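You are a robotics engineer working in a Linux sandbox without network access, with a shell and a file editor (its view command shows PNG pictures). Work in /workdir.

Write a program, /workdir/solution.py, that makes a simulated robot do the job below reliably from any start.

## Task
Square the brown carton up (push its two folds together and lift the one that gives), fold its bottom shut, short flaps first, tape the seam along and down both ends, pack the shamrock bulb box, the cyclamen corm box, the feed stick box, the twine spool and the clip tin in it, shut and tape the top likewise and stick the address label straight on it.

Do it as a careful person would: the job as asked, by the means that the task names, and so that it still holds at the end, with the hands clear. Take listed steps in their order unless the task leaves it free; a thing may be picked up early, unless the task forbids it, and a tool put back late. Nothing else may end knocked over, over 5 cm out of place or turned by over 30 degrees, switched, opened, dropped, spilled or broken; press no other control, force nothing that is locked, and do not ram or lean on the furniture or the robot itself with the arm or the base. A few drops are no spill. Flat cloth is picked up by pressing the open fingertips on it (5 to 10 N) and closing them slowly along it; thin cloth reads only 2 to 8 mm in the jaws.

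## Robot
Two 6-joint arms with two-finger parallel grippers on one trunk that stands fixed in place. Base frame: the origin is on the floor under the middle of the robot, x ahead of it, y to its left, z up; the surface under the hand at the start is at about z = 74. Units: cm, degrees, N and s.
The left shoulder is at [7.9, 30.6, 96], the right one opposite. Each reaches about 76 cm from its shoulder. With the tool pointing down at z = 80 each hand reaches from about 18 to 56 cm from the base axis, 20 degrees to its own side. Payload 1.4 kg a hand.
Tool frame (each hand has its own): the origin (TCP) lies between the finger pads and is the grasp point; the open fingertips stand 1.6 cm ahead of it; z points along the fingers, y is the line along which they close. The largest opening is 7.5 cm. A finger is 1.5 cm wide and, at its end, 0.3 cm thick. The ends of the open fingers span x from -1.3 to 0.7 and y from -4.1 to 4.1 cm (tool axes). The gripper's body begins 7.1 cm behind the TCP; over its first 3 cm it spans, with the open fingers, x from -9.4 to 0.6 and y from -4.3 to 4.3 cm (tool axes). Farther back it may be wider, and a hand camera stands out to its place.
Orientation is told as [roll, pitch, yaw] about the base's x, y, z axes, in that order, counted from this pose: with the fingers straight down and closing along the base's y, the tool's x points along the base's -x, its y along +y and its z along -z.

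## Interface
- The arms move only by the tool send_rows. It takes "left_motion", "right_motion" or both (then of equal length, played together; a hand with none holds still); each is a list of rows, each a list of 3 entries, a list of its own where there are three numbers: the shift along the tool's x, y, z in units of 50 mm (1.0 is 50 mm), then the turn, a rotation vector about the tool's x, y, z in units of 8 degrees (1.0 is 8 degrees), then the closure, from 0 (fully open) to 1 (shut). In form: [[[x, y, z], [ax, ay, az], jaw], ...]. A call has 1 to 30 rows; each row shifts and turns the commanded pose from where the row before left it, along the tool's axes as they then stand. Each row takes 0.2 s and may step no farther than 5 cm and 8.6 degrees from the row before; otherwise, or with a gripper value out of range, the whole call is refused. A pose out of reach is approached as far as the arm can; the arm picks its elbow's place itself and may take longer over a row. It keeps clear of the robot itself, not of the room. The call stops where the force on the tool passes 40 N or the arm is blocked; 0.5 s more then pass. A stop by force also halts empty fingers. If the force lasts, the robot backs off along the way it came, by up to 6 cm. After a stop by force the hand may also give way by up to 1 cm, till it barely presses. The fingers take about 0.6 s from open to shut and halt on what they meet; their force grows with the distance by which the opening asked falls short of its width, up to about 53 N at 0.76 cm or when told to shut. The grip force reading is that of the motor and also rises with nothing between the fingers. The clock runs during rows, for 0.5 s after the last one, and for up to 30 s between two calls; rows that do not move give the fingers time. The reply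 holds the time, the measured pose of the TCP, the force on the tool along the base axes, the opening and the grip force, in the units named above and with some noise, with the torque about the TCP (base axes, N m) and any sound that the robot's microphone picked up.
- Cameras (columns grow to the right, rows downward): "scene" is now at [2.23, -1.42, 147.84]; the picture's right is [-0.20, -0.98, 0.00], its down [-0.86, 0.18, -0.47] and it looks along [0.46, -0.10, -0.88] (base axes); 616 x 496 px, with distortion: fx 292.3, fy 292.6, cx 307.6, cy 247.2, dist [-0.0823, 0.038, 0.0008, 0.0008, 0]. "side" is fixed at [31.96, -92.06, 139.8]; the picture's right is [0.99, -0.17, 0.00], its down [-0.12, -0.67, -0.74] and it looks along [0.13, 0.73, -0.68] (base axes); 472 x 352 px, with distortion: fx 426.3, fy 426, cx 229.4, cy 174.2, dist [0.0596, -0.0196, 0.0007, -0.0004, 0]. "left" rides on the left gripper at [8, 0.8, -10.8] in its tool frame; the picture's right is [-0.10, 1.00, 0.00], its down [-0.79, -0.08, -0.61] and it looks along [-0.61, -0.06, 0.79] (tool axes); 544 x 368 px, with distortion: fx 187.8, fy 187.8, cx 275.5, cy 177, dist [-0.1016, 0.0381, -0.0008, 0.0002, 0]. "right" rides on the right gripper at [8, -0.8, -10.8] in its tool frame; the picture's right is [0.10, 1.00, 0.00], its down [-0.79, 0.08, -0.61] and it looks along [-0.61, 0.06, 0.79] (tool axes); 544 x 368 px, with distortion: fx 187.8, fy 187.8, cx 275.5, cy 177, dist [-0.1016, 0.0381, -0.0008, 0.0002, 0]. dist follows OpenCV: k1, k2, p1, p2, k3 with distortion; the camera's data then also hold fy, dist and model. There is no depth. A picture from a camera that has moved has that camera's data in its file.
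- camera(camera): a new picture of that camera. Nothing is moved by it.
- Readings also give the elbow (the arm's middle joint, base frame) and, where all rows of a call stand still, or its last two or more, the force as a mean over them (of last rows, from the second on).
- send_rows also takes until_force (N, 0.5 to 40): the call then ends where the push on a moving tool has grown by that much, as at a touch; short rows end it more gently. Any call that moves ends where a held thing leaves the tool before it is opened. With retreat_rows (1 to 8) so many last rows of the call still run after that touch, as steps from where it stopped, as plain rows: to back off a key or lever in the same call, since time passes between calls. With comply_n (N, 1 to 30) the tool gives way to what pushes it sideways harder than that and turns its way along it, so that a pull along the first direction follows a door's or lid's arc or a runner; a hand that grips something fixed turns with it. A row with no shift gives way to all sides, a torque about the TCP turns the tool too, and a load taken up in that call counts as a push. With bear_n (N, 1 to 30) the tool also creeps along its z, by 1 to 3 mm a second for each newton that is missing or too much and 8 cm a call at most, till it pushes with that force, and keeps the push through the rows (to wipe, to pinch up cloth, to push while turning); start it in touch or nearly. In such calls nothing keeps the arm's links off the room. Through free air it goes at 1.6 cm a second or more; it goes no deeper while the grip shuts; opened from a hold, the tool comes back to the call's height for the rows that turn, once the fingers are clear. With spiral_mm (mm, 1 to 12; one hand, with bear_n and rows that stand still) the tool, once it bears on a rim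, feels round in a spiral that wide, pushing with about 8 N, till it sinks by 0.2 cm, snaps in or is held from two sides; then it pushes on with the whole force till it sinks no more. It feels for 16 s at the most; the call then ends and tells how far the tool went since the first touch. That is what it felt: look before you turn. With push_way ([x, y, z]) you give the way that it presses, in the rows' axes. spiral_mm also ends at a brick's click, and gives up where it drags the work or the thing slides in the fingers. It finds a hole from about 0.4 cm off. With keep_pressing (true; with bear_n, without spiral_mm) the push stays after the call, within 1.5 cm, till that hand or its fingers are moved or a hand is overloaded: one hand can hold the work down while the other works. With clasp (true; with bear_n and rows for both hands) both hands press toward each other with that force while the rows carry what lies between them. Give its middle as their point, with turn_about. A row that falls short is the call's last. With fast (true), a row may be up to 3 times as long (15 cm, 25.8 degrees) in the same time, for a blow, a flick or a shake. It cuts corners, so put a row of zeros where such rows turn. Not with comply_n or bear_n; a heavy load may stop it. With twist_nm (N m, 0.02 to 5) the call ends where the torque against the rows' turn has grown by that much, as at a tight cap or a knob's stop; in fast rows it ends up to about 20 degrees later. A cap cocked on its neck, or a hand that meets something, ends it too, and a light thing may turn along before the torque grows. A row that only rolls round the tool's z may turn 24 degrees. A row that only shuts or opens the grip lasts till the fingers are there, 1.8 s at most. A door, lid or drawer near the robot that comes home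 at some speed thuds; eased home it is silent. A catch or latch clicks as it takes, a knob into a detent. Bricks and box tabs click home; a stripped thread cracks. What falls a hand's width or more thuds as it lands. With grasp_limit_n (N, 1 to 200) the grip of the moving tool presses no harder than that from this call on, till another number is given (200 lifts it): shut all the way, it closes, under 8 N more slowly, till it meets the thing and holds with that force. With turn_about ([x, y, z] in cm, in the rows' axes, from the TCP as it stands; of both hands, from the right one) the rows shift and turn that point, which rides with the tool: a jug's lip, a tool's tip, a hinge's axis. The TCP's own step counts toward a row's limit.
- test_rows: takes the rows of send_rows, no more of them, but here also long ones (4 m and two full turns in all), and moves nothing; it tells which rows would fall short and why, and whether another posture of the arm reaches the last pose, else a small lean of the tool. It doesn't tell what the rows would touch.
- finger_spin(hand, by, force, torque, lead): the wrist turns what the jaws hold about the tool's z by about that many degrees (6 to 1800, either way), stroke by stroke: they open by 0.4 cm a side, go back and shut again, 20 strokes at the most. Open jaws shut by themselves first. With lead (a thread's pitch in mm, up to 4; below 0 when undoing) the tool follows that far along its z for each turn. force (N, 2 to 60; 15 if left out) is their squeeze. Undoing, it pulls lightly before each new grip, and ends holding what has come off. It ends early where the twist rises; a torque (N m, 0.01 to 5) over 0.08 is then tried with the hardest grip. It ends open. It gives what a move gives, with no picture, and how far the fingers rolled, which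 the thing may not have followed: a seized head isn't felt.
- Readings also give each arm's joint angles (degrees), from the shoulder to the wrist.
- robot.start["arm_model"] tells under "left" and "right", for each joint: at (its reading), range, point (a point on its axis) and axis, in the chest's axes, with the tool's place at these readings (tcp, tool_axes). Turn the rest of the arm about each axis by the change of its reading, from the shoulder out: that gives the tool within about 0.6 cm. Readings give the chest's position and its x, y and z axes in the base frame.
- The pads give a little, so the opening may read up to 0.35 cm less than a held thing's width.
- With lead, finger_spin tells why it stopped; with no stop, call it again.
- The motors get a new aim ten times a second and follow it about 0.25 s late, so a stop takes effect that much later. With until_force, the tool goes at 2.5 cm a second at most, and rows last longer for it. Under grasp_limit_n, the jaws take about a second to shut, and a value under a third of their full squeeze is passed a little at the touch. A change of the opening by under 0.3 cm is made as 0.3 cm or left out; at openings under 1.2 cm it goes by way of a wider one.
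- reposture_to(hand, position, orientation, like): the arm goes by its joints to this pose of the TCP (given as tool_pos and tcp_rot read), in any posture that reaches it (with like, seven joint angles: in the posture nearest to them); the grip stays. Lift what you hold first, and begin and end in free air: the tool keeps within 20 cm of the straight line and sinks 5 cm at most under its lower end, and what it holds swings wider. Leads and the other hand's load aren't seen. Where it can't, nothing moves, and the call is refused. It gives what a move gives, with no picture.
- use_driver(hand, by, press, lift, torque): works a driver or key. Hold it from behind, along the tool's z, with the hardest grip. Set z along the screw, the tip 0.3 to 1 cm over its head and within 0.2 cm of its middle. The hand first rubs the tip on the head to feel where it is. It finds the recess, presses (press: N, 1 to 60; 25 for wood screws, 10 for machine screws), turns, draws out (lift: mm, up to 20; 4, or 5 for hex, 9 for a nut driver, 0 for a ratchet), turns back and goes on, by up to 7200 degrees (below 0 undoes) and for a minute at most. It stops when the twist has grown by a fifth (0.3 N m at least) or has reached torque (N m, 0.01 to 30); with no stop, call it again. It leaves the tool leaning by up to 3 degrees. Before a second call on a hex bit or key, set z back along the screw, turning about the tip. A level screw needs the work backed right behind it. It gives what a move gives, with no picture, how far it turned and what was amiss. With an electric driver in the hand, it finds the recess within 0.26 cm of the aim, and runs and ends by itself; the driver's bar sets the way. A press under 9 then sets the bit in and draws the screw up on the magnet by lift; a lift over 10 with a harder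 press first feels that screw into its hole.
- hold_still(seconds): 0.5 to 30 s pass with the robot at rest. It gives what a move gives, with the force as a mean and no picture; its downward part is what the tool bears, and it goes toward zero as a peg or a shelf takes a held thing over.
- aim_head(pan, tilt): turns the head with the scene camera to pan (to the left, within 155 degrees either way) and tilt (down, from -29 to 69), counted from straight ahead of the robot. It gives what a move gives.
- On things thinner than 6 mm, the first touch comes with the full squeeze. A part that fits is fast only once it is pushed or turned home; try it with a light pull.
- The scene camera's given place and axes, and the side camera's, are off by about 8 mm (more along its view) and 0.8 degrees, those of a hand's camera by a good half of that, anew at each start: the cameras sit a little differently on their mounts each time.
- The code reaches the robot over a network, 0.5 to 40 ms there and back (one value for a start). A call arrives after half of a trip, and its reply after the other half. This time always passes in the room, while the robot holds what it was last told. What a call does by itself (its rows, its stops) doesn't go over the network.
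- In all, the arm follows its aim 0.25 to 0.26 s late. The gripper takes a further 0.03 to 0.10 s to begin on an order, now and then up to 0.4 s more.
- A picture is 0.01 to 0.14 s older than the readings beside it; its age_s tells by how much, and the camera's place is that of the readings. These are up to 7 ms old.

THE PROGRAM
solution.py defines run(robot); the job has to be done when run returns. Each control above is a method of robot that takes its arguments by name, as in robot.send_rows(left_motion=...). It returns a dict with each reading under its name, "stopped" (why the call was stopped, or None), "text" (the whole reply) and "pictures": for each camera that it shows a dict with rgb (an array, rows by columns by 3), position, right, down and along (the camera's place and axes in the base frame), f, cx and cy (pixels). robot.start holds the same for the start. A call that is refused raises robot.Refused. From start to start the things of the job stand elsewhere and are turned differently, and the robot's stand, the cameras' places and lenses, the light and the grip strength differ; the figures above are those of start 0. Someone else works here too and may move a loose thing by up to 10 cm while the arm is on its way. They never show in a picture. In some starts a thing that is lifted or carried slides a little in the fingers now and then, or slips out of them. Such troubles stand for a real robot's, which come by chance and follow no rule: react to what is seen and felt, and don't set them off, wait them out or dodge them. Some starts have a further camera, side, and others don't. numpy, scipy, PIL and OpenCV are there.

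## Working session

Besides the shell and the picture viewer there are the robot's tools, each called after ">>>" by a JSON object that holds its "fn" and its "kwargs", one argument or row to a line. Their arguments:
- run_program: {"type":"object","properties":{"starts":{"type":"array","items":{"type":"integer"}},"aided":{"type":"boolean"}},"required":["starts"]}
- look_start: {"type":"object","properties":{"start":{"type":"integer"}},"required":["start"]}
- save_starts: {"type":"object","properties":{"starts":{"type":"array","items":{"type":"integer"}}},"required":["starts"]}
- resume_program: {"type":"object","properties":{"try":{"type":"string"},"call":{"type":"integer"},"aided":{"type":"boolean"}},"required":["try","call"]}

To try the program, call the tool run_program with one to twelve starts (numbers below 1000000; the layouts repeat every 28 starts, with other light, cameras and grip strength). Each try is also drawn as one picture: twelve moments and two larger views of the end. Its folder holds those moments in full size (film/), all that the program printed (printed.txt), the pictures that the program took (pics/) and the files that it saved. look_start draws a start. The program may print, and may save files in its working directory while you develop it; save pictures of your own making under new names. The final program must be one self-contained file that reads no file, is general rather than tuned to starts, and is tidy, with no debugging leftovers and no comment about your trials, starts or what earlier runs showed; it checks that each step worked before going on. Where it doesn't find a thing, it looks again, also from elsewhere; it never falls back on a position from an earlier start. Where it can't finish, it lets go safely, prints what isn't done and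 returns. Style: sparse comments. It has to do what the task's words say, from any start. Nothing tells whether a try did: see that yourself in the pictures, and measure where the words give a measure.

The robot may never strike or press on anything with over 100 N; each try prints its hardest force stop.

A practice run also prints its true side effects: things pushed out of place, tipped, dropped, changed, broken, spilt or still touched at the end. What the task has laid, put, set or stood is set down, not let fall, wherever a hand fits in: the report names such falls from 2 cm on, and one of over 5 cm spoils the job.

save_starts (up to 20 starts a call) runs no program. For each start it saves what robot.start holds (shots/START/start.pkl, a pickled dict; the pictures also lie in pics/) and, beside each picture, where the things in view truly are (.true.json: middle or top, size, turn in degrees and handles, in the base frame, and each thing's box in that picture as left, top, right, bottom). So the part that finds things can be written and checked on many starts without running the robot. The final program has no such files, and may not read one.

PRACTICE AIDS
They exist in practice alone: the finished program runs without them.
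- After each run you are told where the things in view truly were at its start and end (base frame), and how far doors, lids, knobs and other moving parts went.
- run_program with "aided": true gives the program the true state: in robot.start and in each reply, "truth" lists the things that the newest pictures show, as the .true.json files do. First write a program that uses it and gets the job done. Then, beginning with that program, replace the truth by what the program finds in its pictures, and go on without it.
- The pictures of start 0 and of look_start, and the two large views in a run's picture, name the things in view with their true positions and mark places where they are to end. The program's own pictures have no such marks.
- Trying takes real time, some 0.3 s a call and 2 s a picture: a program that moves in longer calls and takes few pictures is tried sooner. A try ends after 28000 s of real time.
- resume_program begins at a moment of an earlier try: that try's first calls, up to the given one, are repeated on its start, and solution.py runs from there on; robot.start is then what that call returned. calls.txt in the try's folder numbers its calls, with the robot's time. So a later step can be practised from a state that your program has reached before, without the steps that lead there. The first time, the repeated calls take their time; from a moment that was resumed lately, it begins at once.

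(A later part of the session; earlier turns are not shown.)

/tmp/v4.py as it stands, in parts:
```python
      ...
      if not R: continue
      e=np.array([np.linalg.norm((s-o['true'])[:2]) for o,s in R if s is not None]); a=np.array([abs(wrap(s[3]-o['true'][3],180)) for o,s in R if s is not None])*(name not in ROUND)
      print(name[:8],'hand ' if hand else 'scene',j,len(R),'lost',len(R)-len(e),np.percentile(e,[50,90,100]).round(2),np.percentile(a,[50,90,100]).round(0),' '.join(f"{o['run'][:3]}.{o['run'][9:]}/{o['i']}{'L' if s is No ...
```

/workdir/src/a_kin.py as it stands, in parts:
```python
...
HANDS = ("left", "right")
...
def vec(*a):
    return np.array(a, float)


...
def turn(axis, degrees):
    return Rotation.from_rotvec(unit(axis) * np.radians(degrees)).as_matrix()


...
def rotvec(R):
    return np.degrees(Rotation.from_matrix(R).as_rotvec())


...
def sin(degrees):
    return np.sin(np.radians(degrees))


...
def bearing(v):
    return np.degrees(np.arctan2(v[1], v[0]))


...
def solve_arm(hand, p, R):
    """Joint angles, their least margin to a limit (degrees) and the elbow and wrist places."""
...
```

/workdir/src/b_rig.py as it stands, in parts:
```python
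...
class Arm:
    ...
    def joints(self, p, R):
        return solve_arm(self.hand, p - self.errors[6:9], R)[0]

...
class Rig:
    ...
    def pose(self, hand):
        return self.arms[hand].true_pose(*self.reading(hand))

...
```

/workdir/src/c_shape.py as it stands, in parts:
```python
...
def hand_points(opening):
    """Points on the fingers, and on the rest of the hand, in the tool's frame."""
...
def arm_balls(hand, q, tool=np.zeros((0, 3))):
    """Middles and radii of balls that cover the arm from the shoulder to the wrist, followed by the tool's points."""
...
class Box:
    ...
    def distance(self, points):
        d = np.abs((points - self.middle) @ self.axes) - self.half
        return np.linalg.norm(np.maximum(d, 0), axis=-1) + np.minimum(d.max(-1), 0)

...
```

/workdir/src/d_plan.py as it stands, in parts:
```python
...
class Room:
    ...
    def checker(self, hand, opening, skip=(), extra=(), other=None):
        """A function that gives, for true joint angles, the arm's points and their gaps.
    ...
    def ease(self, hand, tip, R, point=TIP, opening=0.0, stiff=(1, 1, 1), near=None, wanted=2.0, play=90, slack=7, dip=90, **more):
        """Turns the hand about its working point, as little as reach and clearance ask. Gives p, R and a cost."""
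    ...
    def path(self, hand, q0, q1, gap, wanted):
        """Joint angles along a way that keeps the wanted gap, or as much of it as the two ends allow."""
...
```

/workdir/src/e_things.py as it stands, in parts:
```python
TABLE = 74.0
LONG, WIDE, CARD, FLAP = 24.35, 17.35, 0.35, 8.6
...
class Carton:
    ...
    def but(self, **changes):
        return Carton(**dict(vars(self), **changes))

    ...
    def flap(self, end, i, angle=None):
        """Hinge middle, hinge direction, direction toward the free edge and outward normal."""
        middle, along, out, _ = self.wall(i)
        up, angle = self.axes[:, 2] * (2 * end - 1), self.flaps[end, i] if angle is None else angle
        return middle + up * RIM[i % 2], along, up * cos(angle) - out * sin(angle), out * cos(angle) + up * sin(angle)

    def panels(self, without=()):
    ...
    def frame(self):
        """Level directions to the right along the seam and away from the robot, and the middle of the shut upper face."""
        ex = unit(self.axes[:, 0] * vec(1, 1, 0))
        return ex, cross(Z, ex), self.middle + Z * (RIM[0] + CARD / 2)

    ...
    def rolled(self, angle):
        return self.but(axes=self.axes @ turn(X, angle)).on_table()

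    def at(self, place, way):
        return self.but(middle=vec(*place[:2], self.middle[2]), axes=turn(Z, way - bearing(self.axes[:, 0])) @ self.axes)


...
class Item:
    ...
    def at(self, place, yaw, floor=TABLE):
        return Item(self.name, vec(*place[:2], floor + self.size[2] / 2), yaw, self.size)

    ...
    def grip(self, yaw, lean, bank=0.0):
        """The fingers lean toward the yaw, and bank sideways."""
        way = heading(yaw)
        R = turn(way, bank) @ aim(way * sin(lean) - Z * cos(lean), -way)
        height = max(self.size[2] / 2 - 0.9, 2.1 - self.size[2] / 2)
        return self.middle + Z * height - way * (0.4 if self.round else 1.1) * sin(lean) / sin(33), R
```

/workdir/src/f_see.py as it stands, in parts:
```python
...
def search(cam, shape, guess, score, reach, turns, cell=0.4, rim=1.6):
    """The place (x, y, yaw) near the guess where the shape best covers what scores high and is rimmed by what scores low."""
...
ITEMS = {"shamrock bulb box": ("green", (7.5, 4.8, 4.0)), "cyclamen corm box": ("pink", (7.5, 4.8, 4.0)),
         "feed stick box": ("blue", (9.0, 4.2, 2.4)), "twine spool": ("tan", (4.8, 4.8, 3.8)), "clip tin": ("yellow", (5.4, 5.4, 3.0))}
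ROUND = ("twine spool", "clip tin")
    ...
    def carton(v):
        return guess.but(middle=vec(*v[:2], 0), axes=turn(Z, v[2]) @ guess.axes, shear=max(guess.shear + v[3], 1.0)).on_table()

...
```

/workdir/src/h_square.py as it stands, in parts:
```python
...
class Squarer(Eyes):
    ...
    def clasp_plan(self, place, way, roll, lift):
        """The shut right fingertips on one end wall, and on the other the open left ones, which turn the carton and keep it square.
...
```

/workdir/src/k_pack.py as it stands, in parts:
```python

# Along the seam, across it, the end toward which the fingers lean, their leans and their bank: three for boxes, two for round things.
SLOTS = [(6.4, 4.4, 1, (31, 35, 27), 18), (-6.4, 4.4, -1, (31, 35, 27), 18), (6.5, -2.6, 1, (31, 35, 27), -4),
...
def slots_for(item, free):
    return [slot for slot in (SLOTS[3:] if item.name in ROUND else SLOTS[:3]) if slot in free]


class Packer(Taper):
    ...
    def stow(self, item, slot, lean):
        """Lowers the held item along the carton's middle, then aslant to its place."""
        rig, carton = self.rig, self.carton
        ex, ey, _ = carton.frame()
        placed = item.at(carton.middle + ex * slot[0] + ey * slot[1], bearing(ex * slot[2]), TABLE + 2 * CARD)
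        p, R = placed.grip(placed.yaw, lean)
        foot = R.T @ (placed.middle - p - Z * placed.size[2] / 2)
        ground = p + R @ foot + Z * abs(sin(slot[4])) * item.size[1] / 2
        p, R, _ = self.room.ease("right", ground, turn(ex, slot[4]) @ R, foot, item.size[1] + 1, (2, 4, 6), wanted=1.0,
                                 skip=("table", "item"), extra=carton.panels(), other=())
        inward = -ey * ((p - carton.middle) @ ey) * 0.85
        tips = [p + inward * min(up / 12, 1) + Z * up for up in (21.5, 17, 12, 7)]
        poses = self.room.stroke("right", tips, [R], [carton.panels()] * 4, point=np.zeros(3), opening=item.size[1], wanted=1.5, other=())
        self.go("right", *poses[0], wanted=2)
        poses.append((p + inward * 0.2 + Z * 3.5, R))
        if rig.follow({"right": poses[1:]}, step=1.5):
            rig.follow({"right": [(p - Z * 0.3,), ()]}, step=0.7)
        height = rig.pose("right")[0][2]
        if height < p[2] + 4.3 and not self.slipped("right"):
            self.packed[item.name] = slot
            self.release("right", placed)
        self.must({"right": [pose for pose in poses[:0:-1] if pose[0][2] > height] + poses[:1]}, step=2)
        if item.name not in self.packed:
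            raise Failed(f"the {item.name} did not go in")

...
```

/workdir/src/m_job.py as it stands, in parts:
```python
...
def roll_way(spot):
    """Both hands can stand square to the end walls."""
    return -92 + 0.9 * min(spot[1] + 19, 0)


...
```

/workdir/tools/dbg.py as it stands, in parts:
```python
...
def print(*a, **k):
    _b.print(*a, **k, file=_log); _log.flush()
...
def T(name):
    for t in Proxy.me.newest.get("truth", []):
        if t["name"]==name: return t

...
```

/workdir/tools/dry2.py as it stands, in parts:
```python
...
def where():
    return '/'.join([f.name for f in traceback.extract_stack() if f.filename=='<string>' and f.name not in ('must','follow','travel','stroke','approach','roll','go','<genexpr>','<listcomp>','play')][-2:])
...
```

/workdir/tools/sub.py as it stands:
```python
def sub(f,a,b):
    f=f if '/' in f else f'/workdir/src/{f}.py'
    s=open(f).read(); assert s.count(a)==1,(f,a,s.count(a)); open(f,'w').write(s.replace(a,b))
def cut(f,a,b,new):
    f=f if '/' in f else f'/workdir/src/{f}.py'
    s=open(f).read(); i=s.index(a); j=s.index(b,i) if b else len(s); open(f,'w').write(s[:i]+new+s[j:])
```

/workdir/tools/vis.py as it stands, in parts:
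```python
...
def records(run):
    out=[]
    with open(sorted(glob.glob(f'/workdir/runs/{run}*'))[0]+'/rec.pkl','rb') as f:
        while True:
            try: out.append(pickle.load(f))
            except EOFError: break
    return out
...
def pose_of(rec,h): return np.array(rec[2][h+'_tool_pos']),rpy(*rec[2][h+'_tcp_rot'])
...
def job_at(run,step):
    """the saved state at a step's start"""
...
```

```bash
cd /workdir && cat tools/seg.sh; W=230 tools/seg.sh 115_start20 258 312 | grep -v "go<" | cut -c1-230; W=200 tools/seg.sh 114_start2 412 421
```

```text
#!/bin/bash
# seg.sh run first last [regex]
cd /workdir; awk -v a=$2 -v b=$3 '/^#[0-9]+ /{n=substr($1,2)+0} n>=a&&n<=b' runs/$1/log.txt | sed -E 's/\[ +/[/g; s/ +/ /g; s/\.( |\])/\1/g; s/-0( |\])/0\1/g; s/, /,/g; s/ \([0-9]+ parts,res [0-9.]+\)//' | grep -E "${4:-.}" | cut -c1-${W:-170}
#261 SEE carry<bring carton [39.7 -28.6 87.7] way -57.8 shear 90 fits 0.65/0.00
 carton [40.5 -28.6 87.6] moved[0.8 0 -0.1] turned[0 0 0] shear 90 flaps [[90,90,90,90],[1,0,0,0]]
#262 664s carry<bring | l p[33 -16.3 89.6] e[0 0.3 0.4] a1 F[-2 3 1] o4.84 | r p[46.5 -40.8 89.9] e[0.1 -0.1 0.1] a0 F[1 -2 0] o0.0
#263 666s carry<bring | l p[33.1 -16.4 89.6] e[0.1 0.2 0.4] a1 F[-4 8 1] o4.84 | r p[46.4 -40.7 89.7] e[0.1 0 -0.1] a0 F[-1 -1 0] o0.0
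#264 668s carry<bring | l p[36.8 -15 90 ] e[-0.2 0.1 -0.4] a1 F[-3 7 -1] o4.84 | r p[44.9 -41.6 90.6] e[0 0.2 -0.3] a1 F[0 -4 -1] o0.0
#265 670s carry<bring | l p[41.1 -14.3 90 ] e[-0.3 0 -0.4] a1 F[-3 8 0] o4.84 | r p[43.2 -42.1 90.5] e[0 0.1 -0.3] a1 F[1 -6 0] o0.0
#266 672s carry<bring | l p[45.9 -14.2 90.1] e[-0.3 0 -0.3] a1 F[0 7 0] o4.84 | r p[41.6 -41.9 90.3] e[0.1 0 -0.2] a0 F[1 -5 1] o0.0
#267 673s carry<bring | l p[46.2 -14.2 89.5] e[-0.1 0 0.5] a1 F[-2 9 2] o4.84 | r p[41.6 -41.8 90 ] e[0.2 0.1 1 ] a1 F[-2 -6 2] o0.0
#268 674s carry<bring | l p[46.4 -14.1 89.5] e[0.2 0.2 0.5] a1 F[0 0 1] o4.84 | r p[41.5 -42 89.4] e[0.1 -0.1 0.4] a1 F[0 -2 1] o0.0
#269 676s carry<bring | l p[46.8 -11.3 91.3] e[0 0 -0.2] a1 F[1 -1 -2] o4.84 | r p[40.9 -44.6 91.5] e[0 0.3 -0.1] a1 F[2 -4 -1] o0.0
#270 SEE carry<bring carton [44.6 -27.9 87.7] way -97.8 shear 90 fits 0.64/0.06
 carton [45.4 -27.9 87.6] moved[0.8 0 -0.1] turned[0 0 0] shear 90 flaps [[90,90,90,90],[0,0,0,0]]
#273 SEE carry<stand carton [44.6 -27.9 87.7] way -97.8 shear 90 fits 0.64/0.06
 carton [45.4 -27.9 87.6] moved[0.8 0 -0.1] turned[0 0 0] shear 90 flaps [[90,90,90,90],[0,0,0,0]]
#274 684s carry<stand | l p[51 -14.5 90.1] e[0.1 0.3 0.4] a0 F[-8 6 1] o4.84 | r p[46.8 -42.5 89.2] e[-0.1 -0.1 -0.1] a1 F[0 2 0] o0.0
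#275 686s carry<stand | l p[51 -14.9 90.3] e[0.1 -0.2 0.6] a1 F[2 8 1] o4.84 | r p[47 -42.3 89.2] e[0 0.1 -0.1] a0 F[-2 -6 0] o0.0
#276 688s carry<stand | l p[49.6 -14.5 95.4] e[0.1 0.1 -0.6] a1 F[6 6 -2] o4.84 | r p[45.3 -42 95.1] e[0.1 0.3 -0.8] a1 F[2 -15 -2] o0.0
#277 691s carry<stand | l p[47.3 -14.3 95 ] e[0 0 -0.2] a1 F[2 8 -2] o4.84 | r p[42.6 -41.8 94.6] e[-0.1 0.2 -0.6] a1 F[2 -12 -2] o0.0
#278 693s carry<stand | l p[45.1 -14 89.4] e[0.2 0 0 ] a1 F[2 6 0] o4.84 | r p[39.7 -41.4 89.1] e[-0.2 0.2 -0.3] a1 F[-2 -4 -1] o0.0
#279 694s carry<stand | l p[45.1 -14.1 87.6] e[0.1 -0.1 0.4] a0 F[3 7 -1] o4.84 | r p[39.8 -41.4 87.3] e[-0.1 0.2 0.1] a1 F[-3 -6 1] o0.0
#280 696s carry<stand | l p[45.3 -13.8 87.2] e[0.4 0.2 0 ] a0 F[-4 3 4] o4.84 | r p[40 -41.7 87.4] e[0 -0.1 0.2] a0 F[-2 5 2] o0.0
#281 698s carry<stand | l p[45.6 -11.1 89.3] e[0.2 -0.1 -0.4] a0 F[1 1 -2] o4.84 | r p[39.4 -44.2 89.6] e[0 0.3 -0.1] a2 F[1 -2 1] o0.0
#282 SEE carry<stand carton [43.7 -27.7 82.9] way -102.0 shear 90 fits 0.74/0.01 0.50/0.02
 carton [44.7 -27.9 82.9] moved[1 -0.2 0 ] turned[0 0 0] shear 90 flaps [[90,90,90,90],[0,0,0,0]]
#285 SEE carry<stand carton [43.7 -27.7 82.9] way -102.1 shear 90 fits 0.75/0.01
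 carton [44.7 -27.9 82.9] moved[1 -0.2 0 ] turned[0 0 0] shear 90 flaps [[90,90,90,90],[0,0,0,0]]
#286 708s carry<stand | l p[48.2 -14.2 88.1] e[0.2 0.2 0.3] a1 F[-6 5 1] o4.84 | r p[42 -41.9 87.4] e[-0.1 -0.2 0 ] a1 F[0 -1 0] o0.0
#287 709s carry<stand | l p[48 -14.5 88.3] e[0 -0.1 0.5] a1 F[5 5 0] o4.84 | r p[42 -41.8 87.3] e[0 0 -0.1] a0 F[-3 -5 0] o0.0
#288 712s carry<stand | l p[45.8 -16.8 90 ] e[0.1 0.2 -1.1] a2 F[4 5 0] o4.84 | r p[38.8 -43.9 90.4] e[-0.2 0.3 -0.5] a1 F[-1 -7 -1] o0.0
#289 714s carry<stand | l p[43.8 -19.4 88.8] e[0 0.2 0.1] a1 F[4 8 0] o4.84 | r p[36 -46.3 88.3] e[0 0.2 -0.2] a1 F[-1 -8 0] o0.0
#290 717s carry<stand | l p[43.7 -22.5 83.5] e[0.5 -0.1 0.7] a1 F[0 10 3] o4.84 | r p[33.8 -48.6 82.5] e[-0.3 0.3 -0.3] a2 F[-3 -2 1] o0.0
 >> #291 the left wrist leant on something,up to 17 N
#291 718s carry<stand | l p[44.1 -22.5 83 ] e[1 -0.2 2.4] a4 F[-1 12 3] o4.84 | r p[33.9 -48.6 80.9] e[-0.1 0.2 0.2] a1 F[-3 -10 -1] o0.0
 >> #292 the left wrist leant on something,up to 22 N
#292 720s carry<stand | l p[44.4 -22.4 83 ] e[1.3 0 2.4] a5 F[-1 2 1] o4.84 | r p[34 -48.9 80.8] e[0 -0.1 0.1] a0 F[-1 -5 -3] o0.0
 >> #293 the left wrist leant on something,up to 7 N
#293 722s carry<stand | l p[44.2 -19.6 82.6] e[0.1 -0.1 -0.4] a1 F[1 -2 -2] o4.84 | r p[33.1 -51.4 83.1] e[0 0.3 -0.2] a1 F[0 0 -1] o0.0
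#294 SEE carry<stand carton [42.9 -36.7 79.3] way -111.0 shear 90 fits 0.85/0.01 0.74/0.01
 carton [43.8 -36.9 79.2] moved[0.9 -0.2 -0.1] turned[0 0 1] shear 90 flaps [[90,90,90,90],[0,0,1,0]]
#297 SEE carry<bring carton [42.9 -36.7 79.3] way -110.8 shear 90 fits 0.86/0.01
 carton [43.9 -36.9 79.2] moved[0.9 -0.2 0 ] turned[0 0 0] shear 90 flaps [[90,90,90,90],[0,0,1,0]]
#298 733s carry<bring | l p[48.1 -23.7 83 ] e[0.5 0.1 0.5] a1 F[6 -4 -1] o0.0 | r p[37.6 -49.9 82 ] e[-0.1 -0.1 -0.2] a0 F[1 -3 -1] o0.0
#299 734s carry<bring | l p[47.7 -24.2 82.7] e[0 -0.4 0.1] a1 F[3 13 1] o0.0 | r p[37.6 -49.5 82.2] e[-0.1 0.3 0 ] a1 F[-4 -13 0] o0.0
#300 736s carry<bring | l p[45.2 -23.4 82.7] e[0.6 -0.1 0.2] a1 F[9 5 -1] o0.0 | r p[39.2 -49.8 82.7] e[-0.2 0.6 0.2] a2 F[-3 -10 -1] o0.0
#301 737s carry<bring | l p[42.5 -23.3 82.9] e[0.8 -0.1 0.4] a2 F[5 9 -1] o0.0 | r p[40.9 -50.3 83 ] e[-0.3 0.5 0.4] a2 F[-4 -10 1] o0.0
#302 739s carry<bring | l p[39.7 -23.5 83 ] e[1 -0.1 0.4] a2 F[1 8 -1] o0.0 | r p[42.7 -50.4 83.1] e[-0.3 0.3 0.5] a2 F[-1 -9 1] o0.0
#303 740s carry<bring | l p[39.5 -23.6 83 ] e[0.8 -0.2 0.6] a2 F[-1 11 0] o0.0 | r p[42.9 -50.4 82.9] e[-0.2 0.2 0.5] a2 F[3 -13 -1] o0.0
#304 741s carry<bring | l p[39.2 -23.2 82.4] e[0.6 0.2 0 ] a1 F[1 -1 0] o0.0 | r p[43.5 -51.2 82.3] e[0.4 -0.6 -0.1] a2 F[-4 4 0] o0.0
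#305 743s carry<bring | l p[38.3 -20.7 84.8] e[0.1 -0.2 -0.1] a0 F[1 -2 -2] o0.0 | r p[43.3 -53.3 84.6] e[-0.2 0.4 -0.4] a3 F[1 -1 -1] o0.0
#306 SEE carry<bring carton [41.6 -36.7 79.3] way -80.7 shear 90 fits 0.83/0.00
 carton [42.6 -36.7 79.2] moved[1 -0.1 -0.1] turned[0 0 -1] shear 90 flaps [[90,90,90,90],[0,0,1,0]]
=== STEP 6 packing at call 306 clock 743 cpu 10
#311 SEE shamrock bulb box by right: [29.5 -0.2 76 ] y59 TRUE [30.1,-0.8,76.0] y60.0 t0
#312 767s pick<pack | r p[29 -1 77.5] e[0 0.1 0.4] a1 F[1 0 2] o6.99
#412 999s pick<pack | r p[40.1 4.4 76.3] e[-0.1 -0.1 0.2] a0 F[-1 -1 1] o7.5
#413 1001s pick<pack | r p[40.1 4.4 76.2] e[0 -0.1 0.1] a0 F[0 -1 0] o5.22
#414 1002s pick<pack | r p[40 4.2 80.3] e[-0.1 -0.2 -0.8] a1 F[-1 -1 0] o5.22
#415 1008s go<stow | r p[42.6 -15.7 98.2] e[-0.1 0.1 -0.3] a0 F[1 0 0] o5.16
#416 1012s stow<pack | r p[40.9 -16.3 80.7] e[-0.2 -0.3 0.2] a0 F[0 0 0] o5.16
 >> #417 the right forearm leant on something,up to 6 N
#417 1014s stow<pack | r p[42.8 -15.4 78.5] e[2.1 0.7 1.8] a5 F[0 -1 3] o5.16
 >> #418 the right forearm leant on something,up to 6 N
#418 1015s release<stow | r p[42.9 -15.3 78.4] e[2.1 0.8 1.7] a5 F[0 0 2] o6.36
 >> #419 the right forearm leant on something,up to 6 N
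#419 1018s stow<pack | r p[42.8 -15.7 98.2] e[0 0 -0.3] a0 F[2 0 -1] o6.36
#420 SEE pack<attempt carton [43.3 -16.4 79.3] way -81.4 shear 90 fits 0.72/0.00
 carton [42.9 -16.3 79.3] moved[-0.4 0.1 0 ] turned[0 1 2] shear 91 flaps [[90,90,89,90],[-1,0,0,0]]
=== DONE at call 420 clock 1018
```

```bash
cd /workdir && cat > /tmp/v10.py <<'E'
exec(open('/workdir/tools/vis.py').read())
J,rs=job_at('114_start2',6)
rig=J.rig; carton=J.carton
for n in (416,417,418):
    rig.last=rs[n][2]; p,R=rig.pose('right'); q=rig.arms['right'].joints(p,R)
    pts,th=arm_balls('right',q); pts=pts+rig.arms['right'].errors[6:9]
    print(n,p,q.round())
    for k,(a,t) in enumerate(zip(pts,th)):
        d=[b.distance(a)-t for b in carton.panels()]
        if min(d)<3: print('   ',k,a,t,np.argmin(d),round(min(d),1))
print(carton.middle,carton.axes, [ (i,b.middle.round()) for i,b in enumerate(carton.panels())][2::3])
print(rs[417][2]['text'][-400:])
E
python3 /tmp/v10.py; ls runs/114_start2/film | head -20; grep -c "forearm leant" runs/1[01][48]*/log.txt runs/111*/log.txt | grep -v ":0"
```

```text
416 [ 40.93 -16.29  80.66] [ 25.  40.  90.  54.   6. -73.]
    12 [ 46.98 -10.8   97.14] 3.7 2 2.1
417 [ 42.82 -15.35  78.46] [ 25.  42.  92.  44.   6. -73.]
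    12 [ 47.44 -10.51  95.59] 3.7 2 0.7
418 [ 42.86 -15.31  78.39] [ 25.  42.  92.  44.   6. -73.]
    12 [ 47.43 -10.53  95.57] 3.7 2 0.6
[ 43.2  -16.4   79.28] [[ 0.14  0.99  0.  ]
 [-0.99  0.14  0.  ]
 [ 0.   -0.    1.  ]] [(2, array([ 52., -15.,  89.])), (5, array([ 45., -28.,  88.])), (8, array([ 35., -18.,  89.])), (11, array([42., -4., 88.]))]
-0.01]
right_opening: 5.16
right_gripper_force: 13.0
right_joint angles: [24.7, 42.3, 0.0, 92.3, 47.4, 83.8, -68.9]
right_elbow: [23.99, -21.69, 115.5]
right joints allow a turn about the tool's z of: [190.0, -40.0]
the right forearm leant on something, up to 6 N
chest position: [-0.01, 0.0, 96.01]
chest axes: [[1.0, 0.0, 0.0001], [0.0, 1.0, 0.0], [-0.0001, 0.0, 1.0]]
head pan, tilt: [-15.1, 52.0]
00_0s.png
01_44s.png
02_76s.png
03_134s.png
04_193s.png
05_277s.png
06_391s.png
07_548s.png
08_720s.png
09_858s.png
10_949s.png
11_1018s.png
runs/104_start0/log.txt:1
runs/104_start13/log.txt:3
runs/104_start17/log.txt:7
runs/104_start2/log.txt:3
runs/104_start22/log.txt:7
runs/104_start3/log.txt:3
runs/104_start6/log.txt:4
runs/104_start7/log.txt:7
runs/104_start8/log.txt:3
runs/104_start9/log.txt:1
runs/108_start1/log.txt:2
runs/108_start10/log.txt:2
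runs/108_start12/log.txt:1
runs/108_start15/log.txt:3
runs/108_start16/log.txt:2
runs/108_start18/log.txt:3
runs/108_start21/log.txt:3
runs/114_start2/log.txt:3
runs/111_start2/log.txt:3
runs/111_start20/log.txt:2
runs/111_start24/log.txt:2
runs/111_start27/log.txt:2
runs/111_start7/log.txt:1
```

```bash
cd /workdir && python3 - <<'E'
import sys; sys.path.insert(0,'tools')
from sub import *
cut('k_pack','# Along the seam, across it','LEANS =','''# Along the seam, across it, the end toward which the fingers lean, their leans, their bank, and the colours of what may lie there.
SLOTS = [(6.4, 4.4, 1, (31, 35, 27), 18, "green pink"), (-6.5, 4.4, -1, (31, 35, 27), 18, "blue"), (6.5, -2.3, 1, (31, 35, 27), -2, "green pink"),
         (-6.5, -2.3, -1, (34, 37), -4, "tan yellow"), (-1.0, -1.6, -1, (0, 5), 3, "tan yellow")]
''')
sub('k_pack','''    return [slot for slot in (SLOTS[3:] if item.name in ROUND else SLOTS[:3]) if slot in free]''','''    return [slot for slot in free if ITEMS[item.name][0] in slot[5]]''')
E
grep -n "ROUND" src/*.py
cat > /tmp/v8.py <<'E'
exec(open('/workdir/tools/vis.py').read())
from multiprocessing import Pool
runs=['111_start5','111_start24','111_start2','108_start10','111_start7','111_start13']
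def one(run):
    J,rs=job_at(run,6); carton=J.carton; ex,ey,_=carton.frame(); out=f"{run} {carton.middle[:2].round(0)}"
    for slot,name in zip(SLOTS,('shamrock bulb box','feed stick box','shamrock bulb box','clip tin','clip tin')):
        item=J.items[name]
        placed=item.at(carton.middle+ex*slot[0]+ey*slot[1],bearing(ex*slot[2]),TABLE+2*CARD)
        p0,R0=placed.grip(placed.yaw,slot[3][0]); foot=R0.T@(placed.middle-p0-Z*placed.size[2]/2)
        p,R,c=J.room.ease("right",p0+R0@foot+Z*abs(sin(slot[4]))*item.size[1]/2,turn(ex,slot[4])@R0,foot,item.size[1]+1,(2,4,6),wanted=W,skip=("table","item"),extra=carton.panels(),other=())
        g=J.room.checker('right',item.size[1]+1,("table","item"),carton.panels(),())
        pts,d=g(J.rig.arms['right'].joints(p,R)); k=d[:9].argmin(); m=9+np.where(pts[9:,2]>78,d[9:],9).argmin()
        out+=f"|c{c:3.1f} arm{d[k]:4.1f}@{k} hand{d[m]:4.1f} {(np.array([ex,ey,Z])@rotvec(R@R0.T)).round().astype(int)}"
    return out
for W in (1.0,1.4):
    with Pool(2) as p: print('\n'.join(p.map(one,runs)))
E
python3 /tmp/v8.py
```

```text
src/f_see.py:201:ROUND = ("twine spool", "clip tin")
111_start5 [ 42. -17.]|c0.1 arm 2.6@8 hand 1.0 [20  0  2]|c0.0 arm 2.7@8 hand 1.0 [19  0 -1]|c0.2 arm 1.0@8 hand 0.9 [-3  1  0]|c0.5 arm 0.6@8 hand 0.7 [-4  0  0]|c0.1 arm 1.0@8 hand 1.0 [-1  0  0]
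111_start24 [ 41. -26.]|c0.0 arm 2.6@8 hand 1.0 [19  0  1]|c0.0 arm 2.0@8 hand 1.0 [19  0 -1]|c0.0 arm 0.9@8 hand 0.9 [-3  0 -1]|c0.7 arm 0.6@8 hand 0.6 [-4  0  0]|c0.1 arm 1.0@8 hand 1.0 [-1  0  0]
111_start2 [ 43. -16.]|c0.4 arm 1.5@7 hand 0.9 [23 -1  5]|c0.0 arm 2.5@8 hand 1.0 [19  0 -1]|c1.1 arm 1.0@8 hand 0.8 [-4  1  3]|c0.5 arm 0.6@8 hand 0.6 [-4  0  0]|c0.1 arm 1.2@8 hand 1.0 [-1  0  0]
108_start10 [ 41. -22.]|c0.0 arm 2.4@8 hand 1.0 [19  0  1]|c0.0 arm 2.2@8 hand 1.0 [19  0 -1]|c0.1 arm 0.9@8 hand 0.9 [-3  0 -1]|c0.7 arm 0.6@8 hand 0.6 [-4  0  0]|c0.1 arm 1.1@8 hand 1.0 [-1  0  0]
111_start7 [ 43. -16.]|c0.3 arm 1.8@7 hand 0.9 [22 -1  4]|c0.0 arm 2.5@8 hand 1.0 [19  0 -1]|c0.8 arm 1.0@8 hand 0.8 [-4  1  2]|c0.5 arm 0.6@8 hand 0.6 [-4  0  0]|c0.1 arm 1.1@8 hand 1.0 [-1  0  0]
111_start13 [ 42. -25.]|c0.0 arm 2.5@8 hand 1.0 [19  0  1]|c0.0 arm 2.1@8 hand 1.0 [19  0 -1]|c0.1 arm 0.9@8 hand 0.9 [-3  0 -1]|c0.7 arm 0.6@8 hand 0.6 [-4  0  0]|c0.1 arm 1.1@8 hand 1.0 [-1  0  0]
111_start5 [ 42. -17.]|c0.2 arm 2.4@7 hand 1.3 [21 -2  3]|c0.2 arm 2.5@6 hand 1.2 [21  1 -1]|c1.4 arm 0.9@8 hand 0.9 [-3  1  0]|c2.5 arm 0.7@8 hand 0.7 [-4  0  0]|c1.0 arm 0.9@8 hand 1.1 [-2  0  0]
111_start24 [ 41. -26.]|c0.1 arm 2.4@7 hand 1.3 [21 -1  2]|c0.2 arm 2.6@8 hand 1.2 [21  1 -1]|c1.2 arm 0.9@8 hand 0.9 [-3  0  0]|c3.1 arm 0.6@8 hand 0.6 [-4  0  0]|c1.0 arm 1.0@8 hand 1.0 [-1  0  0]
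111_start2 [ 43. -16.]|c0.7 arm 1.3@7 hand 1.2 [23 -3  5]|c0.2 arm 2.6@6 hand 1.2 [21  1 -1]|c2.9 arm 0.9@8 hand 0.8 [-4  1  1]|c2.8 arm 0.6@8 hand 0.6 [-4  0  0]|c0.8 arm 1.0@8 hand 1.0 [-1  0 -1]
108_start10 [ 41. -22.]|c0.1 arm 2.4@7 hand 1.3 [21 -1  2]|c0.2 arm 2.7@7 hand 1.2 [21  1 -1]|c1.3 arm 0.9@8 hand 0.9 [-3  0  0]|c3.1 arm 0.6@8 hand 0.6 [-4  0  1]|c0.9 arm 1.0@8 hand 1.0 [-1  0  0]
111_start7 [ 43. -16.]|c0.6 arm 1.4@7 hand 1.2 [23 -3  5]|c0.2 arm 2.6@6 hand 1.2 [21  1 -1]|c2.5 arm 0.9@8 hand 0.9 [-4  1  1]|c2.8 arm 0.6@8 hand 0.6 [-4  0  0]|c0.8 arm 1.0@8 hand 1.0 [-1  0 -1]
111_start13 [ 42. -25.]|c0.1 arm 2.4@7 hand 1.3 [21 -1  2]|c0.2 arm 2.7@7 hand 1.2 [21  1 -1]|c1.3 arm 0.9@8 hand 0.9 [-3  0  0]|c3.1 arm 0.6@8 hand 0.6 [-4  0  0]|c1.0 arm 1.0@8 hand 1.0 [-1  0  0]
```

```bash
cd /workdir && python3 - <<'E'
import sys; sys.path.insert(0,'tools')
from sub import *
cut('k_pack','SLOTS = [','LEANS =','''SLOTS = [(6.4, 4.4, 1, (31, 35, 27), 18, "green pink"), (-6.5, 4.4, -1, (31, 35, 27), 18, "blue"), (6.5, -2.2, 1, (31, 35, 27), -2, "green pink"),
         (-6.5, -1.9, -1, (34, 37), -2, "tan yellow"), (-0.9, -1.5, -1, (0, 5), 1, "tan yellow")]
''')
sub('f_see','''ROUND = ("twine spool", "clip tin")
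''','')
sub('k_pack','''        p, R, _ = self.room.ease("right", ground, turn(ex, slot[4]) @ R, foot, item.size[1] + 1, (2, 4, 6), wanted=1.0,
                                 skip=("table", "item"), extra=carton.panels(), other=())
''','''        # A finger may brush the near wall, but the wrist has to pass the far flap.
        panels = carton.but(middle=carton.middle - ey * 0.4).panels()
        p, R, _ = self.room.ease("right", ground, turn(ex, slot[4]) @ R, foot, item.size[1] + 1, (2, 4, 6), wanted=1.0, skip=("table", "item"), extra=panels, other=())
''')
sub('k_pack','[R], [carton.panels()] * 4,','[R], [panels] * 4,')
E
sed -i 's/^            if it.*//' /tmp/v4.py; sed -i 's/(name not in ROUND)/(ITEMS[name][1][0]!=ITEMS[name][1][1])/' /tmp/v4.py
cat > /tmp/v11.py <<'E'
exec(open('/workdir/tools/vis.py').read())
from multiprocessing import Pool
def one(run):
    J,rs=job_at(run,5); c=J.carton; rsx=J.roll_spot; out=f'{run} feeder {J.feeder.round()} table {J.table.round()} roll {rsx} pack {J.pack_spot}\n'
    c=c.at(rsx,roll_way(rsx)); roll=max((90,-90),key=lambda a:c.rolled(a).axes[:,2]@(Z+X*.5)); J.carton=c=c.rolled(roll)
    roll=max((90,-90),key=lambda a:c.rolled(a).axes[:,2]@(Z+X*.5))
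    for y in (-22,-25,-28,-31,-34):
        for x in (38,40.5,43,46):
            sp=vec(x,y); st,poses,op,cost=J.clasp_plan(sp,roll_way(sp),roll,2)
            g=J.room.checker('left',op,('item',),(),()); pts,d=g(J.rig.arms['left'].joints(*poses['left'][-2])); 
            out+=f"  {x},{y}: c{cost:4.1f} g{d.min():4.1f}@{d.argmin():<3}"
        out+='\n'
    return out
with Pool(2) as p: print(''.join(p.map(one,['111_start20','108_start10'])))
E
python3 /tmp/v11.py; grep -n "def bring" -A26 src/h_square.py
```

```text
111_start20 feeder [54. -7. -5.] table [24. 25.] roll [ 44. -28.] pack [ 41. -37.]
  38,-22: c17.7 g-0.3@290  40.5,-22: c34.9 g 1.7@286  43,-22: c16.0 g 0.1@285  46,-22: c13.3 g 0.4@285
  38,-25: c24.9 g-0.9@286  40.5,-25: c18.5 g-0.5@290  43,-25: c19.7 g 0.4@286  46,-25: c10.2 g 0.0@97 
  38,-28: c15.9 g 0.6@290  40.5,-28: c16.8 g 0.6@290  43,-28: c10.0 g 0.6@290  46,-28: c10.2 g 0.3@95 
  38,-31: c15.9 g 0.6@290  40.5,-31: c11.0 g 0.6@290  43,-31: c 9.5 g 0.7@290  46,-31: c19.0 g-0.5@288
  38,-34: c16.5 g 0.6@290  40.5,-34: c12.4 g 0.6@290  43,-34: c11.5 g 0.4@290  46,-34: c38.6 g-1.6@290
108_start10 feeder [55. -1.  8.] table [25. 30.] roll [ 44. -23.] pack [ 41. -23.]
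  38,-22: c11.3 g 0.6@290  40.5,-22: c 9.4 g 0.6@290  43,-22: c 9.6 g 0.6@290  46,-22: c 9.5 g 0.7@290
  38,-25: c11.9 g 0.6@290  40.5,-25: c 9.4 g 0.6@290  43,-25: c 9.4 g 0.6@290  46,-25: c 9.6 g 0.7@290
  38,-28: c15.8 g 0.6@290  40.5,-28: c 9.8 g 0.6@290  43,-28: c 9.4 g 0.6@290  46,-28: c11.1 g 0.4@290
  38,-31: c15.9 g 0.6@290  40.5,-31: c10.6 g 0.6@290  43,-31: c 9.4 g 0.6@290  46,-31: c19.9 g-0.3@290
  38,-34: c17.0 g 0.6@290  40.5,-34: c12.8 g 0.6@290  43,-34: c 9.7 g 0.6@290  46,-34: c15.9 g-0.2@287

257:    def bring(self, place, way, within=2.0):
258-        """Shifts the carton to a place; it is lifted only while it stands on open flaps. Packed, it drifts in a long turn."""
259-        swing = wrap(way - bearing(self.carton.axes[:, 0]))
260-        if self.packed and abs(swing) > 22:
261-            self.carry(place, way - swing / 2, 0, 0)
262-        for slack in (0, 1.5, 2.5, 3.5):
263-            if moved(self.carton, self.carton.at(place, way)) < within + slack and abs(self.carton.shear - 90) < 4 + slack:
264-                return
265-            self.carry(place, way, 0, 1.2 * (self.carton.stance == BOTTOM_UP))
266-        raise Failed("the carton did not come to its place")
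```

```bash
cd /workdir && cat src/i_fold.py; W=260 tools/seg.sh 111_start5 193 200
```

```text
HEEL = vec(-5, 0, -1.85)
SOFT_GRIP, FULL_GRIP, PIN = 12, 200, 17


class Folder(Squarer):
    def flap_stroke(self, hand, i, angles, choices, offset=0.0, radius=6.7, force=(3, 0), **more):
        carton = self.carton
        flaps = [carton.flap(carton.upper, i, a) for a in angles]
        tips = [hinge + way * r + out * 0.4 + offset for (hinge, _, way, out), r in zip(flaps, np.broadcast_to(radius, len(flaps)))]
        poses = self.room.stroke(hand, tips, choices, [carton.folded({i: a}).panels() for a in angles], **more)
        return pressed(poses, 1, [force[1] * way - force[0] * out for _, _, way, out in flaps])

    def approach(self, hand, pose, offset, wanted=2.5):
        self.go(hand, pose[0] + offset, pose[1], pose[2], wanted)

    def bend(self, paths, **options):
        self.must(paths, **options)
        if any(np.linalg.norm(self.rig.pose(hand)[0] - self.rig.goal[hand][0]) > 2.3 for hand in paths):
            raise Failed("a flap does not give")

    def fold_short(self, peak):
        carton, angles = self.carton, np.linspace(0, peak, 10)
        paths = {}
        for hand, i in zip(HANDS, (3, 1)):
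            out = carton.wall(i)[2]
            ways = [out * cos(a) - carton.frame()[1] * sin(a) for a in (0, 25, 45)]
            choices = [[aim(-way * sin(lean) - Z * cos(lean), way) for lean in np.interp(angles, (0, 135), (55, 12))] for way in ways]
            paths[hand] = self.flap_stroke(hand, i, angles, choices, other=())
            self.approach(hand, paths[hand][0], out * 3)
        self.bend(paths, step=0.8)
        self.must({h: [p[:3] + (NO_PUSH,) for p in path[:1:-1]] for h, path in paths.items()}, step=1.2)
        if moved(carton, self.see_carton(carton.folded({1: peak * 0.55, 3: peak * 0.55}))) > 5:
            raise Failed("the carton slid away under the short flaps")

    def pinch_poses(self, carton, i, angles, **more):
        """The left hand on the left edge of a long flap, rolling with it."""
        ex = carton.frame()[0]
        flaps = [carton.flap(carton.upper, i, a) for a in angles]
        tips = [hinge + way * 7 - ex * 10.8 for hinge, _, way, _ in flaps]
        choices = [[aim(ex * cos(dip) - way * sin(dip), -way) for _, _, way, _ in flaps] for dip in (10, 25, 0)]
        scenes = [carton.panels(without=[(carton.upper, i)])] * len(angles)
        poses = self.room.stroke("left", tips, choices, scenes, point=np.zeros(3), opening=0.4, stiff=(40, 4, 40), **more)
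        return pressed(poses, 1, -Z * 2)

    def take_flap(self, i, pose):
        """A flap that is missed is taken to be bent farther."""
        p, R = pose[:2]
        self.approach("left", (p, R, 0.3), -R[:, 2] * 6, 2)
        if moved(self.carton, self.see_carton()) > 1:
            raise Failed("the carton has moved")
        self.must({"left": [(p,)]}, step=1)
        self.must({"left": [(p, R, 1)]}, grasp_limit_n=FULL_GRIP)
        if not 0.12 < self.rig.opening("left") < 0.6:
            self.carton = self.carton.folded({i: (self.carton.flaps[self.carton.upper, i] + 22) % 66})
            raise Failed("the long flap was not gripped")

    def leave_flap(self, pose, jaw):
        p, R = pose[:2]
        out = self.room.ease("left", p - R[:, 2] * 4.5, R, 0 * Z, stiff=(1, 1, 5), wanted=3, play=14, other=())[:2]
        self.must({"left": [(p, R, jaw, NO_PUSH)]})
        self.must({"left": [(p - R[:, 2] * 1.5, out[1]), out]}, step=1, spin=4)

    def fold_near(self):
        """The right hand's fingers bar the short flaps until the near long one lies over them."""
        carton = self.carton
        ex, ey, top = carton.frame()
        near = carton.sides()[0]
        flat = carton.folded({1: 90, 3: 90})
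        R = aim(-ex * sin(37) - Z * cos(37), Z)
        bar = (top + ey * 2.2 - Z * 0.8 - R @ HEEL, R, 1, (-Z * 4, HEEL))
        above = self.room.ease("right", top + ey * 2.5 + Z * 10 + ex * 4, R, HEEL, other=(), extra=flat.panels())[:2] + (1, NO_PUSH)
        path = self.pinch_poses(flat, near, np.maximum((0, 14, 28, 42, 55, 66, 76), carton.flaps[carton.upper, near]), other=())
        self.take_flap(near, path[0])
        self.approach("right", above, 0, 2)
        self.must({"right": [(bar[0] + Z * 4, R), bar]}, step=0.8)
        self.bend({"left": path[:4]}, step=0.7, spin=4)
        self.must({"right": [(bar[0] + Z, R, 1, NO_PUSH), (bar[0] + Z * 4,), above, (above[0] + ex * 8 - ey * 4,)]}, step=1.2)
        self.must({"left": path[4:] + [pose[:3] + (NO_PUSH,) for pose in path[:2:-1]]}, step=0.8, spin=4)
        self.leave_flap(path[3], 0.6)
        self.see_carton(flat.folded({near: 33}))

    def holding(self, other=None):
        """The open left hand's way over the near flap, until it has a fingertip on each."""
        ex, ey, _ = self.carton.frame()
        choices = [aim(ex * sin(a) - Z * cos(a), -Z) for a in (40, 25)] + [aim(ex * sin(45) - Z * cos(45), Z)]
        path = self.flap_stroke("left", self.carton.sides()[0], (12, 30, 50, 65, 80, 92), choices, ey * 4.1 - ex * 8.7, np.linspace(6.8, 4, 6), (5, 2),
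                                opening=7.5, stiff=(20, 0.5, 20), other=other)
        return [(p, R, 0, push) for p, R, _, push in path]

    def hold_shut(self):
        """The left hand bends the far flap down and the right one pins it; then the open left hand takes the near one along and holds both."""
        rig, carton = self.rig, self.carton
        ex = carton.frame()[0]
        far = carton.sides()[1]
        path = self.pinch_poses(carton, far, np.linspace(carton.flaps[carton.upper, far], 77, 6), other=())
        right = self.flap_stroke("right", far, (77, 92), spun(-ex * 0.8 - Z, -cross(Z, ex)), ex * 5, 6.2, stiff=(0.6, 0.6, 0.4), other=self.holding(())[:3])
        self.take_flap(far, path[0])
        self.bend({"left": path}, step=0.7, spin=4)
        self.carton = carton.folded({far: 77})
        self.approach("right", right[0], Z * 4, 2)
        self.must({"right": [right[0][:3], (None, None, 1, (-Z * 5, TIP))]}, step=0.6)
        self.leave_flap(path[-1], 0.83)
        self.must({"right": [right[1][:3], (None, None, 1, (-Z * PIN - cross(Z, ex), TIP))]}, step=0.6)
        if moved(carton, self.see_carton(carton.folded({far: 90}))) > 3:
            raise Failed("the carton slid away under the far flap")
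        carton = self.carton
        ex, ey, _ = carton.frame()
        left = self.holding()
        self.approach("left", left[0], Z * 1.5 - ex * 5, 1.5)
        self.must({"left": [left[0][:3]] + left[1:] + [(None, None, 0, (ex + ey * 1.5 - Z * 12, TIP)), ()]}, step=0.6)
        p = right[-1][0]
        self.must({"right": [(p, None, 1, NO_PUSH), (p + Z * 7 + ex * 4,)]}, step=1.2)
        self.bear_down(left[-1])
        self.see_carton(carton.folded({0: 90, 1: 90, 2: 90, 3: 90}))
        if moved(carton, self.carton) > 2 or abs(rig.pose("left")[0][2] - rig.goal["left"][0][2]) > 1.2:
            raise Failed("the flaps are not held shut")

    def hold_down(self):
        """Pins flaps that some tape already keeps shut."""
        pose = self.holding()[-1]
        self.approach("left", pose, Z * 4, 1.5)
        self.must({"left": [pose[:3]]}, step=0.6)
        self.bear_down(pose)
        self.see_carton()

    def bear_down(self, pose):
        """Only steep fingers get a hold on the card. They push toward the carton's middle, or it would tip."""
        ex = self.carton.frame()[0]
        p, R = self.rig.pose("left")
        tip = vec(*(p + R @ TIP)[:2], (pose[0] + pose[1] @ TIP)[2])
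        steep = aim(ex * sin(28) - Z * cos(28), pose[1][:, 0])
        self.must({"left": [(tip - steep @ TIP, steep, 0, (ex * 3.5 - Z * PIN, TIP))]}, step=0.6, spin=3)
#194 468s go<approach | l p[30.7 -9.9 102.4] e[0.2 0.1 0.1] a0 F[-2 5 -4] o7.46
 >> #195 left hand out of reach,approached as far as the arm can: row 3 (row 3: the arm would meet the other arm; short by 0.3 cm and 0.0 degrees)
 >> #196 left hand out of reach,approached as far as the arm can: row 1 (row 1: the arm would meet the other arm; short by 1.0 cm and 1.0 degrees)
 >> #197 left hand out of reach,approached as far as the arm can: row 1 (row 1: the arm would meet the other arm; short by 1.7 cm and 1.0 degrees)
 >> #198 left hand out of reach,approached as far as the arm can: row 1 (row 1: the arm would meet the other arm; short by 2.2 cm and 1.0 degrees)
 >> #199 left hand out of reach,approached as far as the arm can: row 1 (row 1: the arm would meet the other arm; short by 2.8 cm and 1.0 degrees)
#199 472s play<play | l p[31.5 -11 102.2] e[-4.6 0.5 7.8] a3 F[-1 1 -1] o7.46
#199 472s play<play | l p[31.5 -11 102.2] e[-4.6 0.5 7.8] a3 F[-1 1 -1] o7.46
#199 472s play<play | l p[31.5 -11 102.2] e[-4.6 0.5 7.8] a3 F[-1 1 -1] o7.46
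#199 472s play<hold_shut | l p[31.5 -11 102.2] e[-4.6 0.5 7.8] a3 F[-1 1 -1] o7.46
#199 472s hold_shut<tape_seam | l p[31.5 -11 102.2] e[-4.6 0.5 7.8] a3 F[-1 1 -1] o7.46
Trouble in shutting and taping the bottom: a move was cut short: out of reach.
#200 473s let_go<recover | l p[31.5 -11 102.2] e[0 0 0] a0 F[0 2 0] o7.46 | r p[48.5 -19.9 94.7] e[0.1 0.3 0.6] a1 F[6 0 4] o0.0
```

```bash
cd /workdir && cat > /tmp/v12.py <<'E'
exec(open('/workdir/tools/vis.py').read())
import re
# all "would meet the other arm" events: raw gaps in reading space and which points
for run in ('111_start5','111_start24','111_start27','111_start7','111_start8','111_start19','111_start23','111_start25','111_start26','111_start13'):
    rs=records(run); seen=-9
    for n,r in enumerate(rs):
        if r[0]=='send_rows' and 'other arm' in r[2]['text']:
            if n-seen>3:
                A={}
                for h in HANDS:
                    p,R=pose_of(r,h); q=solve_arm(h,p,R)[0]; A[h]=arm_balls(h,q,np.vstack(hand_points(round(r[2][h+'_opening'],1))))+(q,)
                D=cdist(A['left'][0],A['right'][0])-A['left'][1][:,None]-A['right'][1]
                i,j=np.unravel_index(D.argmin(),D.shape)
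                print(run,n,f'gap {D.min():.1f} left@{i} {A["left"][0][i]} right@{j} {A["right"][0][j]}',A['left'][2].round(),A['right'][2].round(),re.search(r'short by[^)]*',r[2]['text'])[0])
            seen=n
J,rs=job_at('111_start5',4); print(J.rig.arms['left'].errors,J.rig.arms['right'].errors,J.spot)
E
python3 /tmp/v12.py; W=200 tools/seg.sh 111_start5 183 194
```

```text
111_start5 195 gap 3.5 left@42 [ 29.58 -19.82 114.55] right@4 [ 24.45 -27.01 116.46] [-62.  24.  68.  48.   9. -16.] [  9.  39.  60.  72.  25. -54.] short by 0.3 cm and 0.0 degrees
111_start5 236 gap 4.0 left@42 [ 30.96 -19.95 114.34] right@4 [ 25.13 -27.25 115.91] [-60.  25.  68.  45.  10. -15.] [  8.  41.  58.  73.  28. -55.] short by 0.6 cm and 0.0 degrees
111_start5 264 gap 3.5 left@42 [ 29.95 -19.71 114.67] right@4 [ 25.25 -27.34 115.82] [-61.  25.  66.  50.  10. -16.] [ 8. 41. 58. 70. 11. 19.] short by 0.4 cm and 0.0 degrees
111_start27 336 gap 3.5 left@42 [ 30.98 -22.47 112.15] right@4 [ 24.6  -27.27 116.37] [-61.  34.  57.  53.   8. -15.] [  8.  40.  60.  73.  16. -17.] short by 0.3 cm and 0.0 degrees
[ 0.3   0.26  0.18  5.8  -0.88  2.17  1.48 -0.1  -0.48 -0.21  0.07  0.1   0.34 -0.17 -0.01] [-1.08 -0.04 -0.    1.35  1.83  1.97 -0.61 -0.66 -0.18 -0.36  0.34 -0.07 -0.08  0.55 -0.23] [ 43.5 -17. ]
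#183 SEE take_flap<hold_shut carton [43.5 -17.1 87.7] way -46.1 shear 90 fits 0.75/0.03
 carton [44.7 -16.6 87.6] moved[1.2 0.5 -0.1] turned[0 0 -1] shear 89 flaps [[33,85,1,86],[0,0,0,0]]
#184 440s take_flap<hold_shut | l p[42.1 -3.1 99.7] e[-0.1 0.1 -0.1] a0 F[-1 2 0] o5.25
#185 441s take_flap<hold_shut | l p[42.2 -3.1 99.8] e[-0.1 0.2 0 ] a0 F[0 1 0] o0.26
#186 446s bend<hold_shut | l p[37.1 -8.3 94.5] e[-0.3 -0.3 0.1] a2 F[-3 3 4] o0.26
#187 451s go<approach | r p[48.8 -19.7 99.7] e[0 -0.1 -0.2] a1 F[5 0 3] o0.0
#188 454s hold_shut<tape_seam | r p[48.7 -19.8 95.9] e[-0.1 -0.2 -0.1] a0 F[-2 0 3] o0.0
#189 455s leave_flap<hold_shut | l p[37.2 -8 94.5] e[-0.1 0 0.2] a1 F[0 0 0] o1.28
#190 457s leave_flap<hold_shut | l p[33.7 -5.5 94.4] e[0.1 0 -0.2] a1 F[1 -2 0] o1.28
#191 460s hold_shut<tape_seam | r p[48.5 -20.2 94.1] e[-0.2 -0.4 -0.3] a1 F[-2 0 15] o0.0
#192 SEE hold_shut<tape_seam carton [43.3 -18 87.7] way -45.3 shear 90 fits 0.62/0.00
 carton [44.3 -17.4 87.6] moved[1 0.6 -0.1] turned[0 0 0] shear 89 flaps [[29,90,90,90],[0,0,0,1]]
#194 468s go<approach | l p[30.7 -9.9 102.4] e[0.2 0.1 0.1] a0 F[-2 5 -4] o7.46
 >> #195 left hand out of reach,approached as far as the arm can: row 3 (row 3: the arm would meet the other arm; short by 0.3 cm and 0.0 degrees)
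 >> #196 left hand out of reach,approached as far as the arm can: row 1 (row 1: the arm would meet the other arm; short by 1.0 cm and 1.0 degrees)
 >> #197 left hand out of reach,approached as far as the arm can: row 1 (row 1: the arm would meet the other arm; short by 1.7 cm and 1.0 degrees)
 >> #198 left hand out of reach,approached as far as the arm can: row 1 (row 1: the arm would meet the other arm; short by 2.2 cm and 1.0 degrees)
 >> #199 left hand out of reach,approached as far as the arm can: row 1 (row 1: the arm would meet the other arm; short by 2.8 cm and 1.0 degrees)
```

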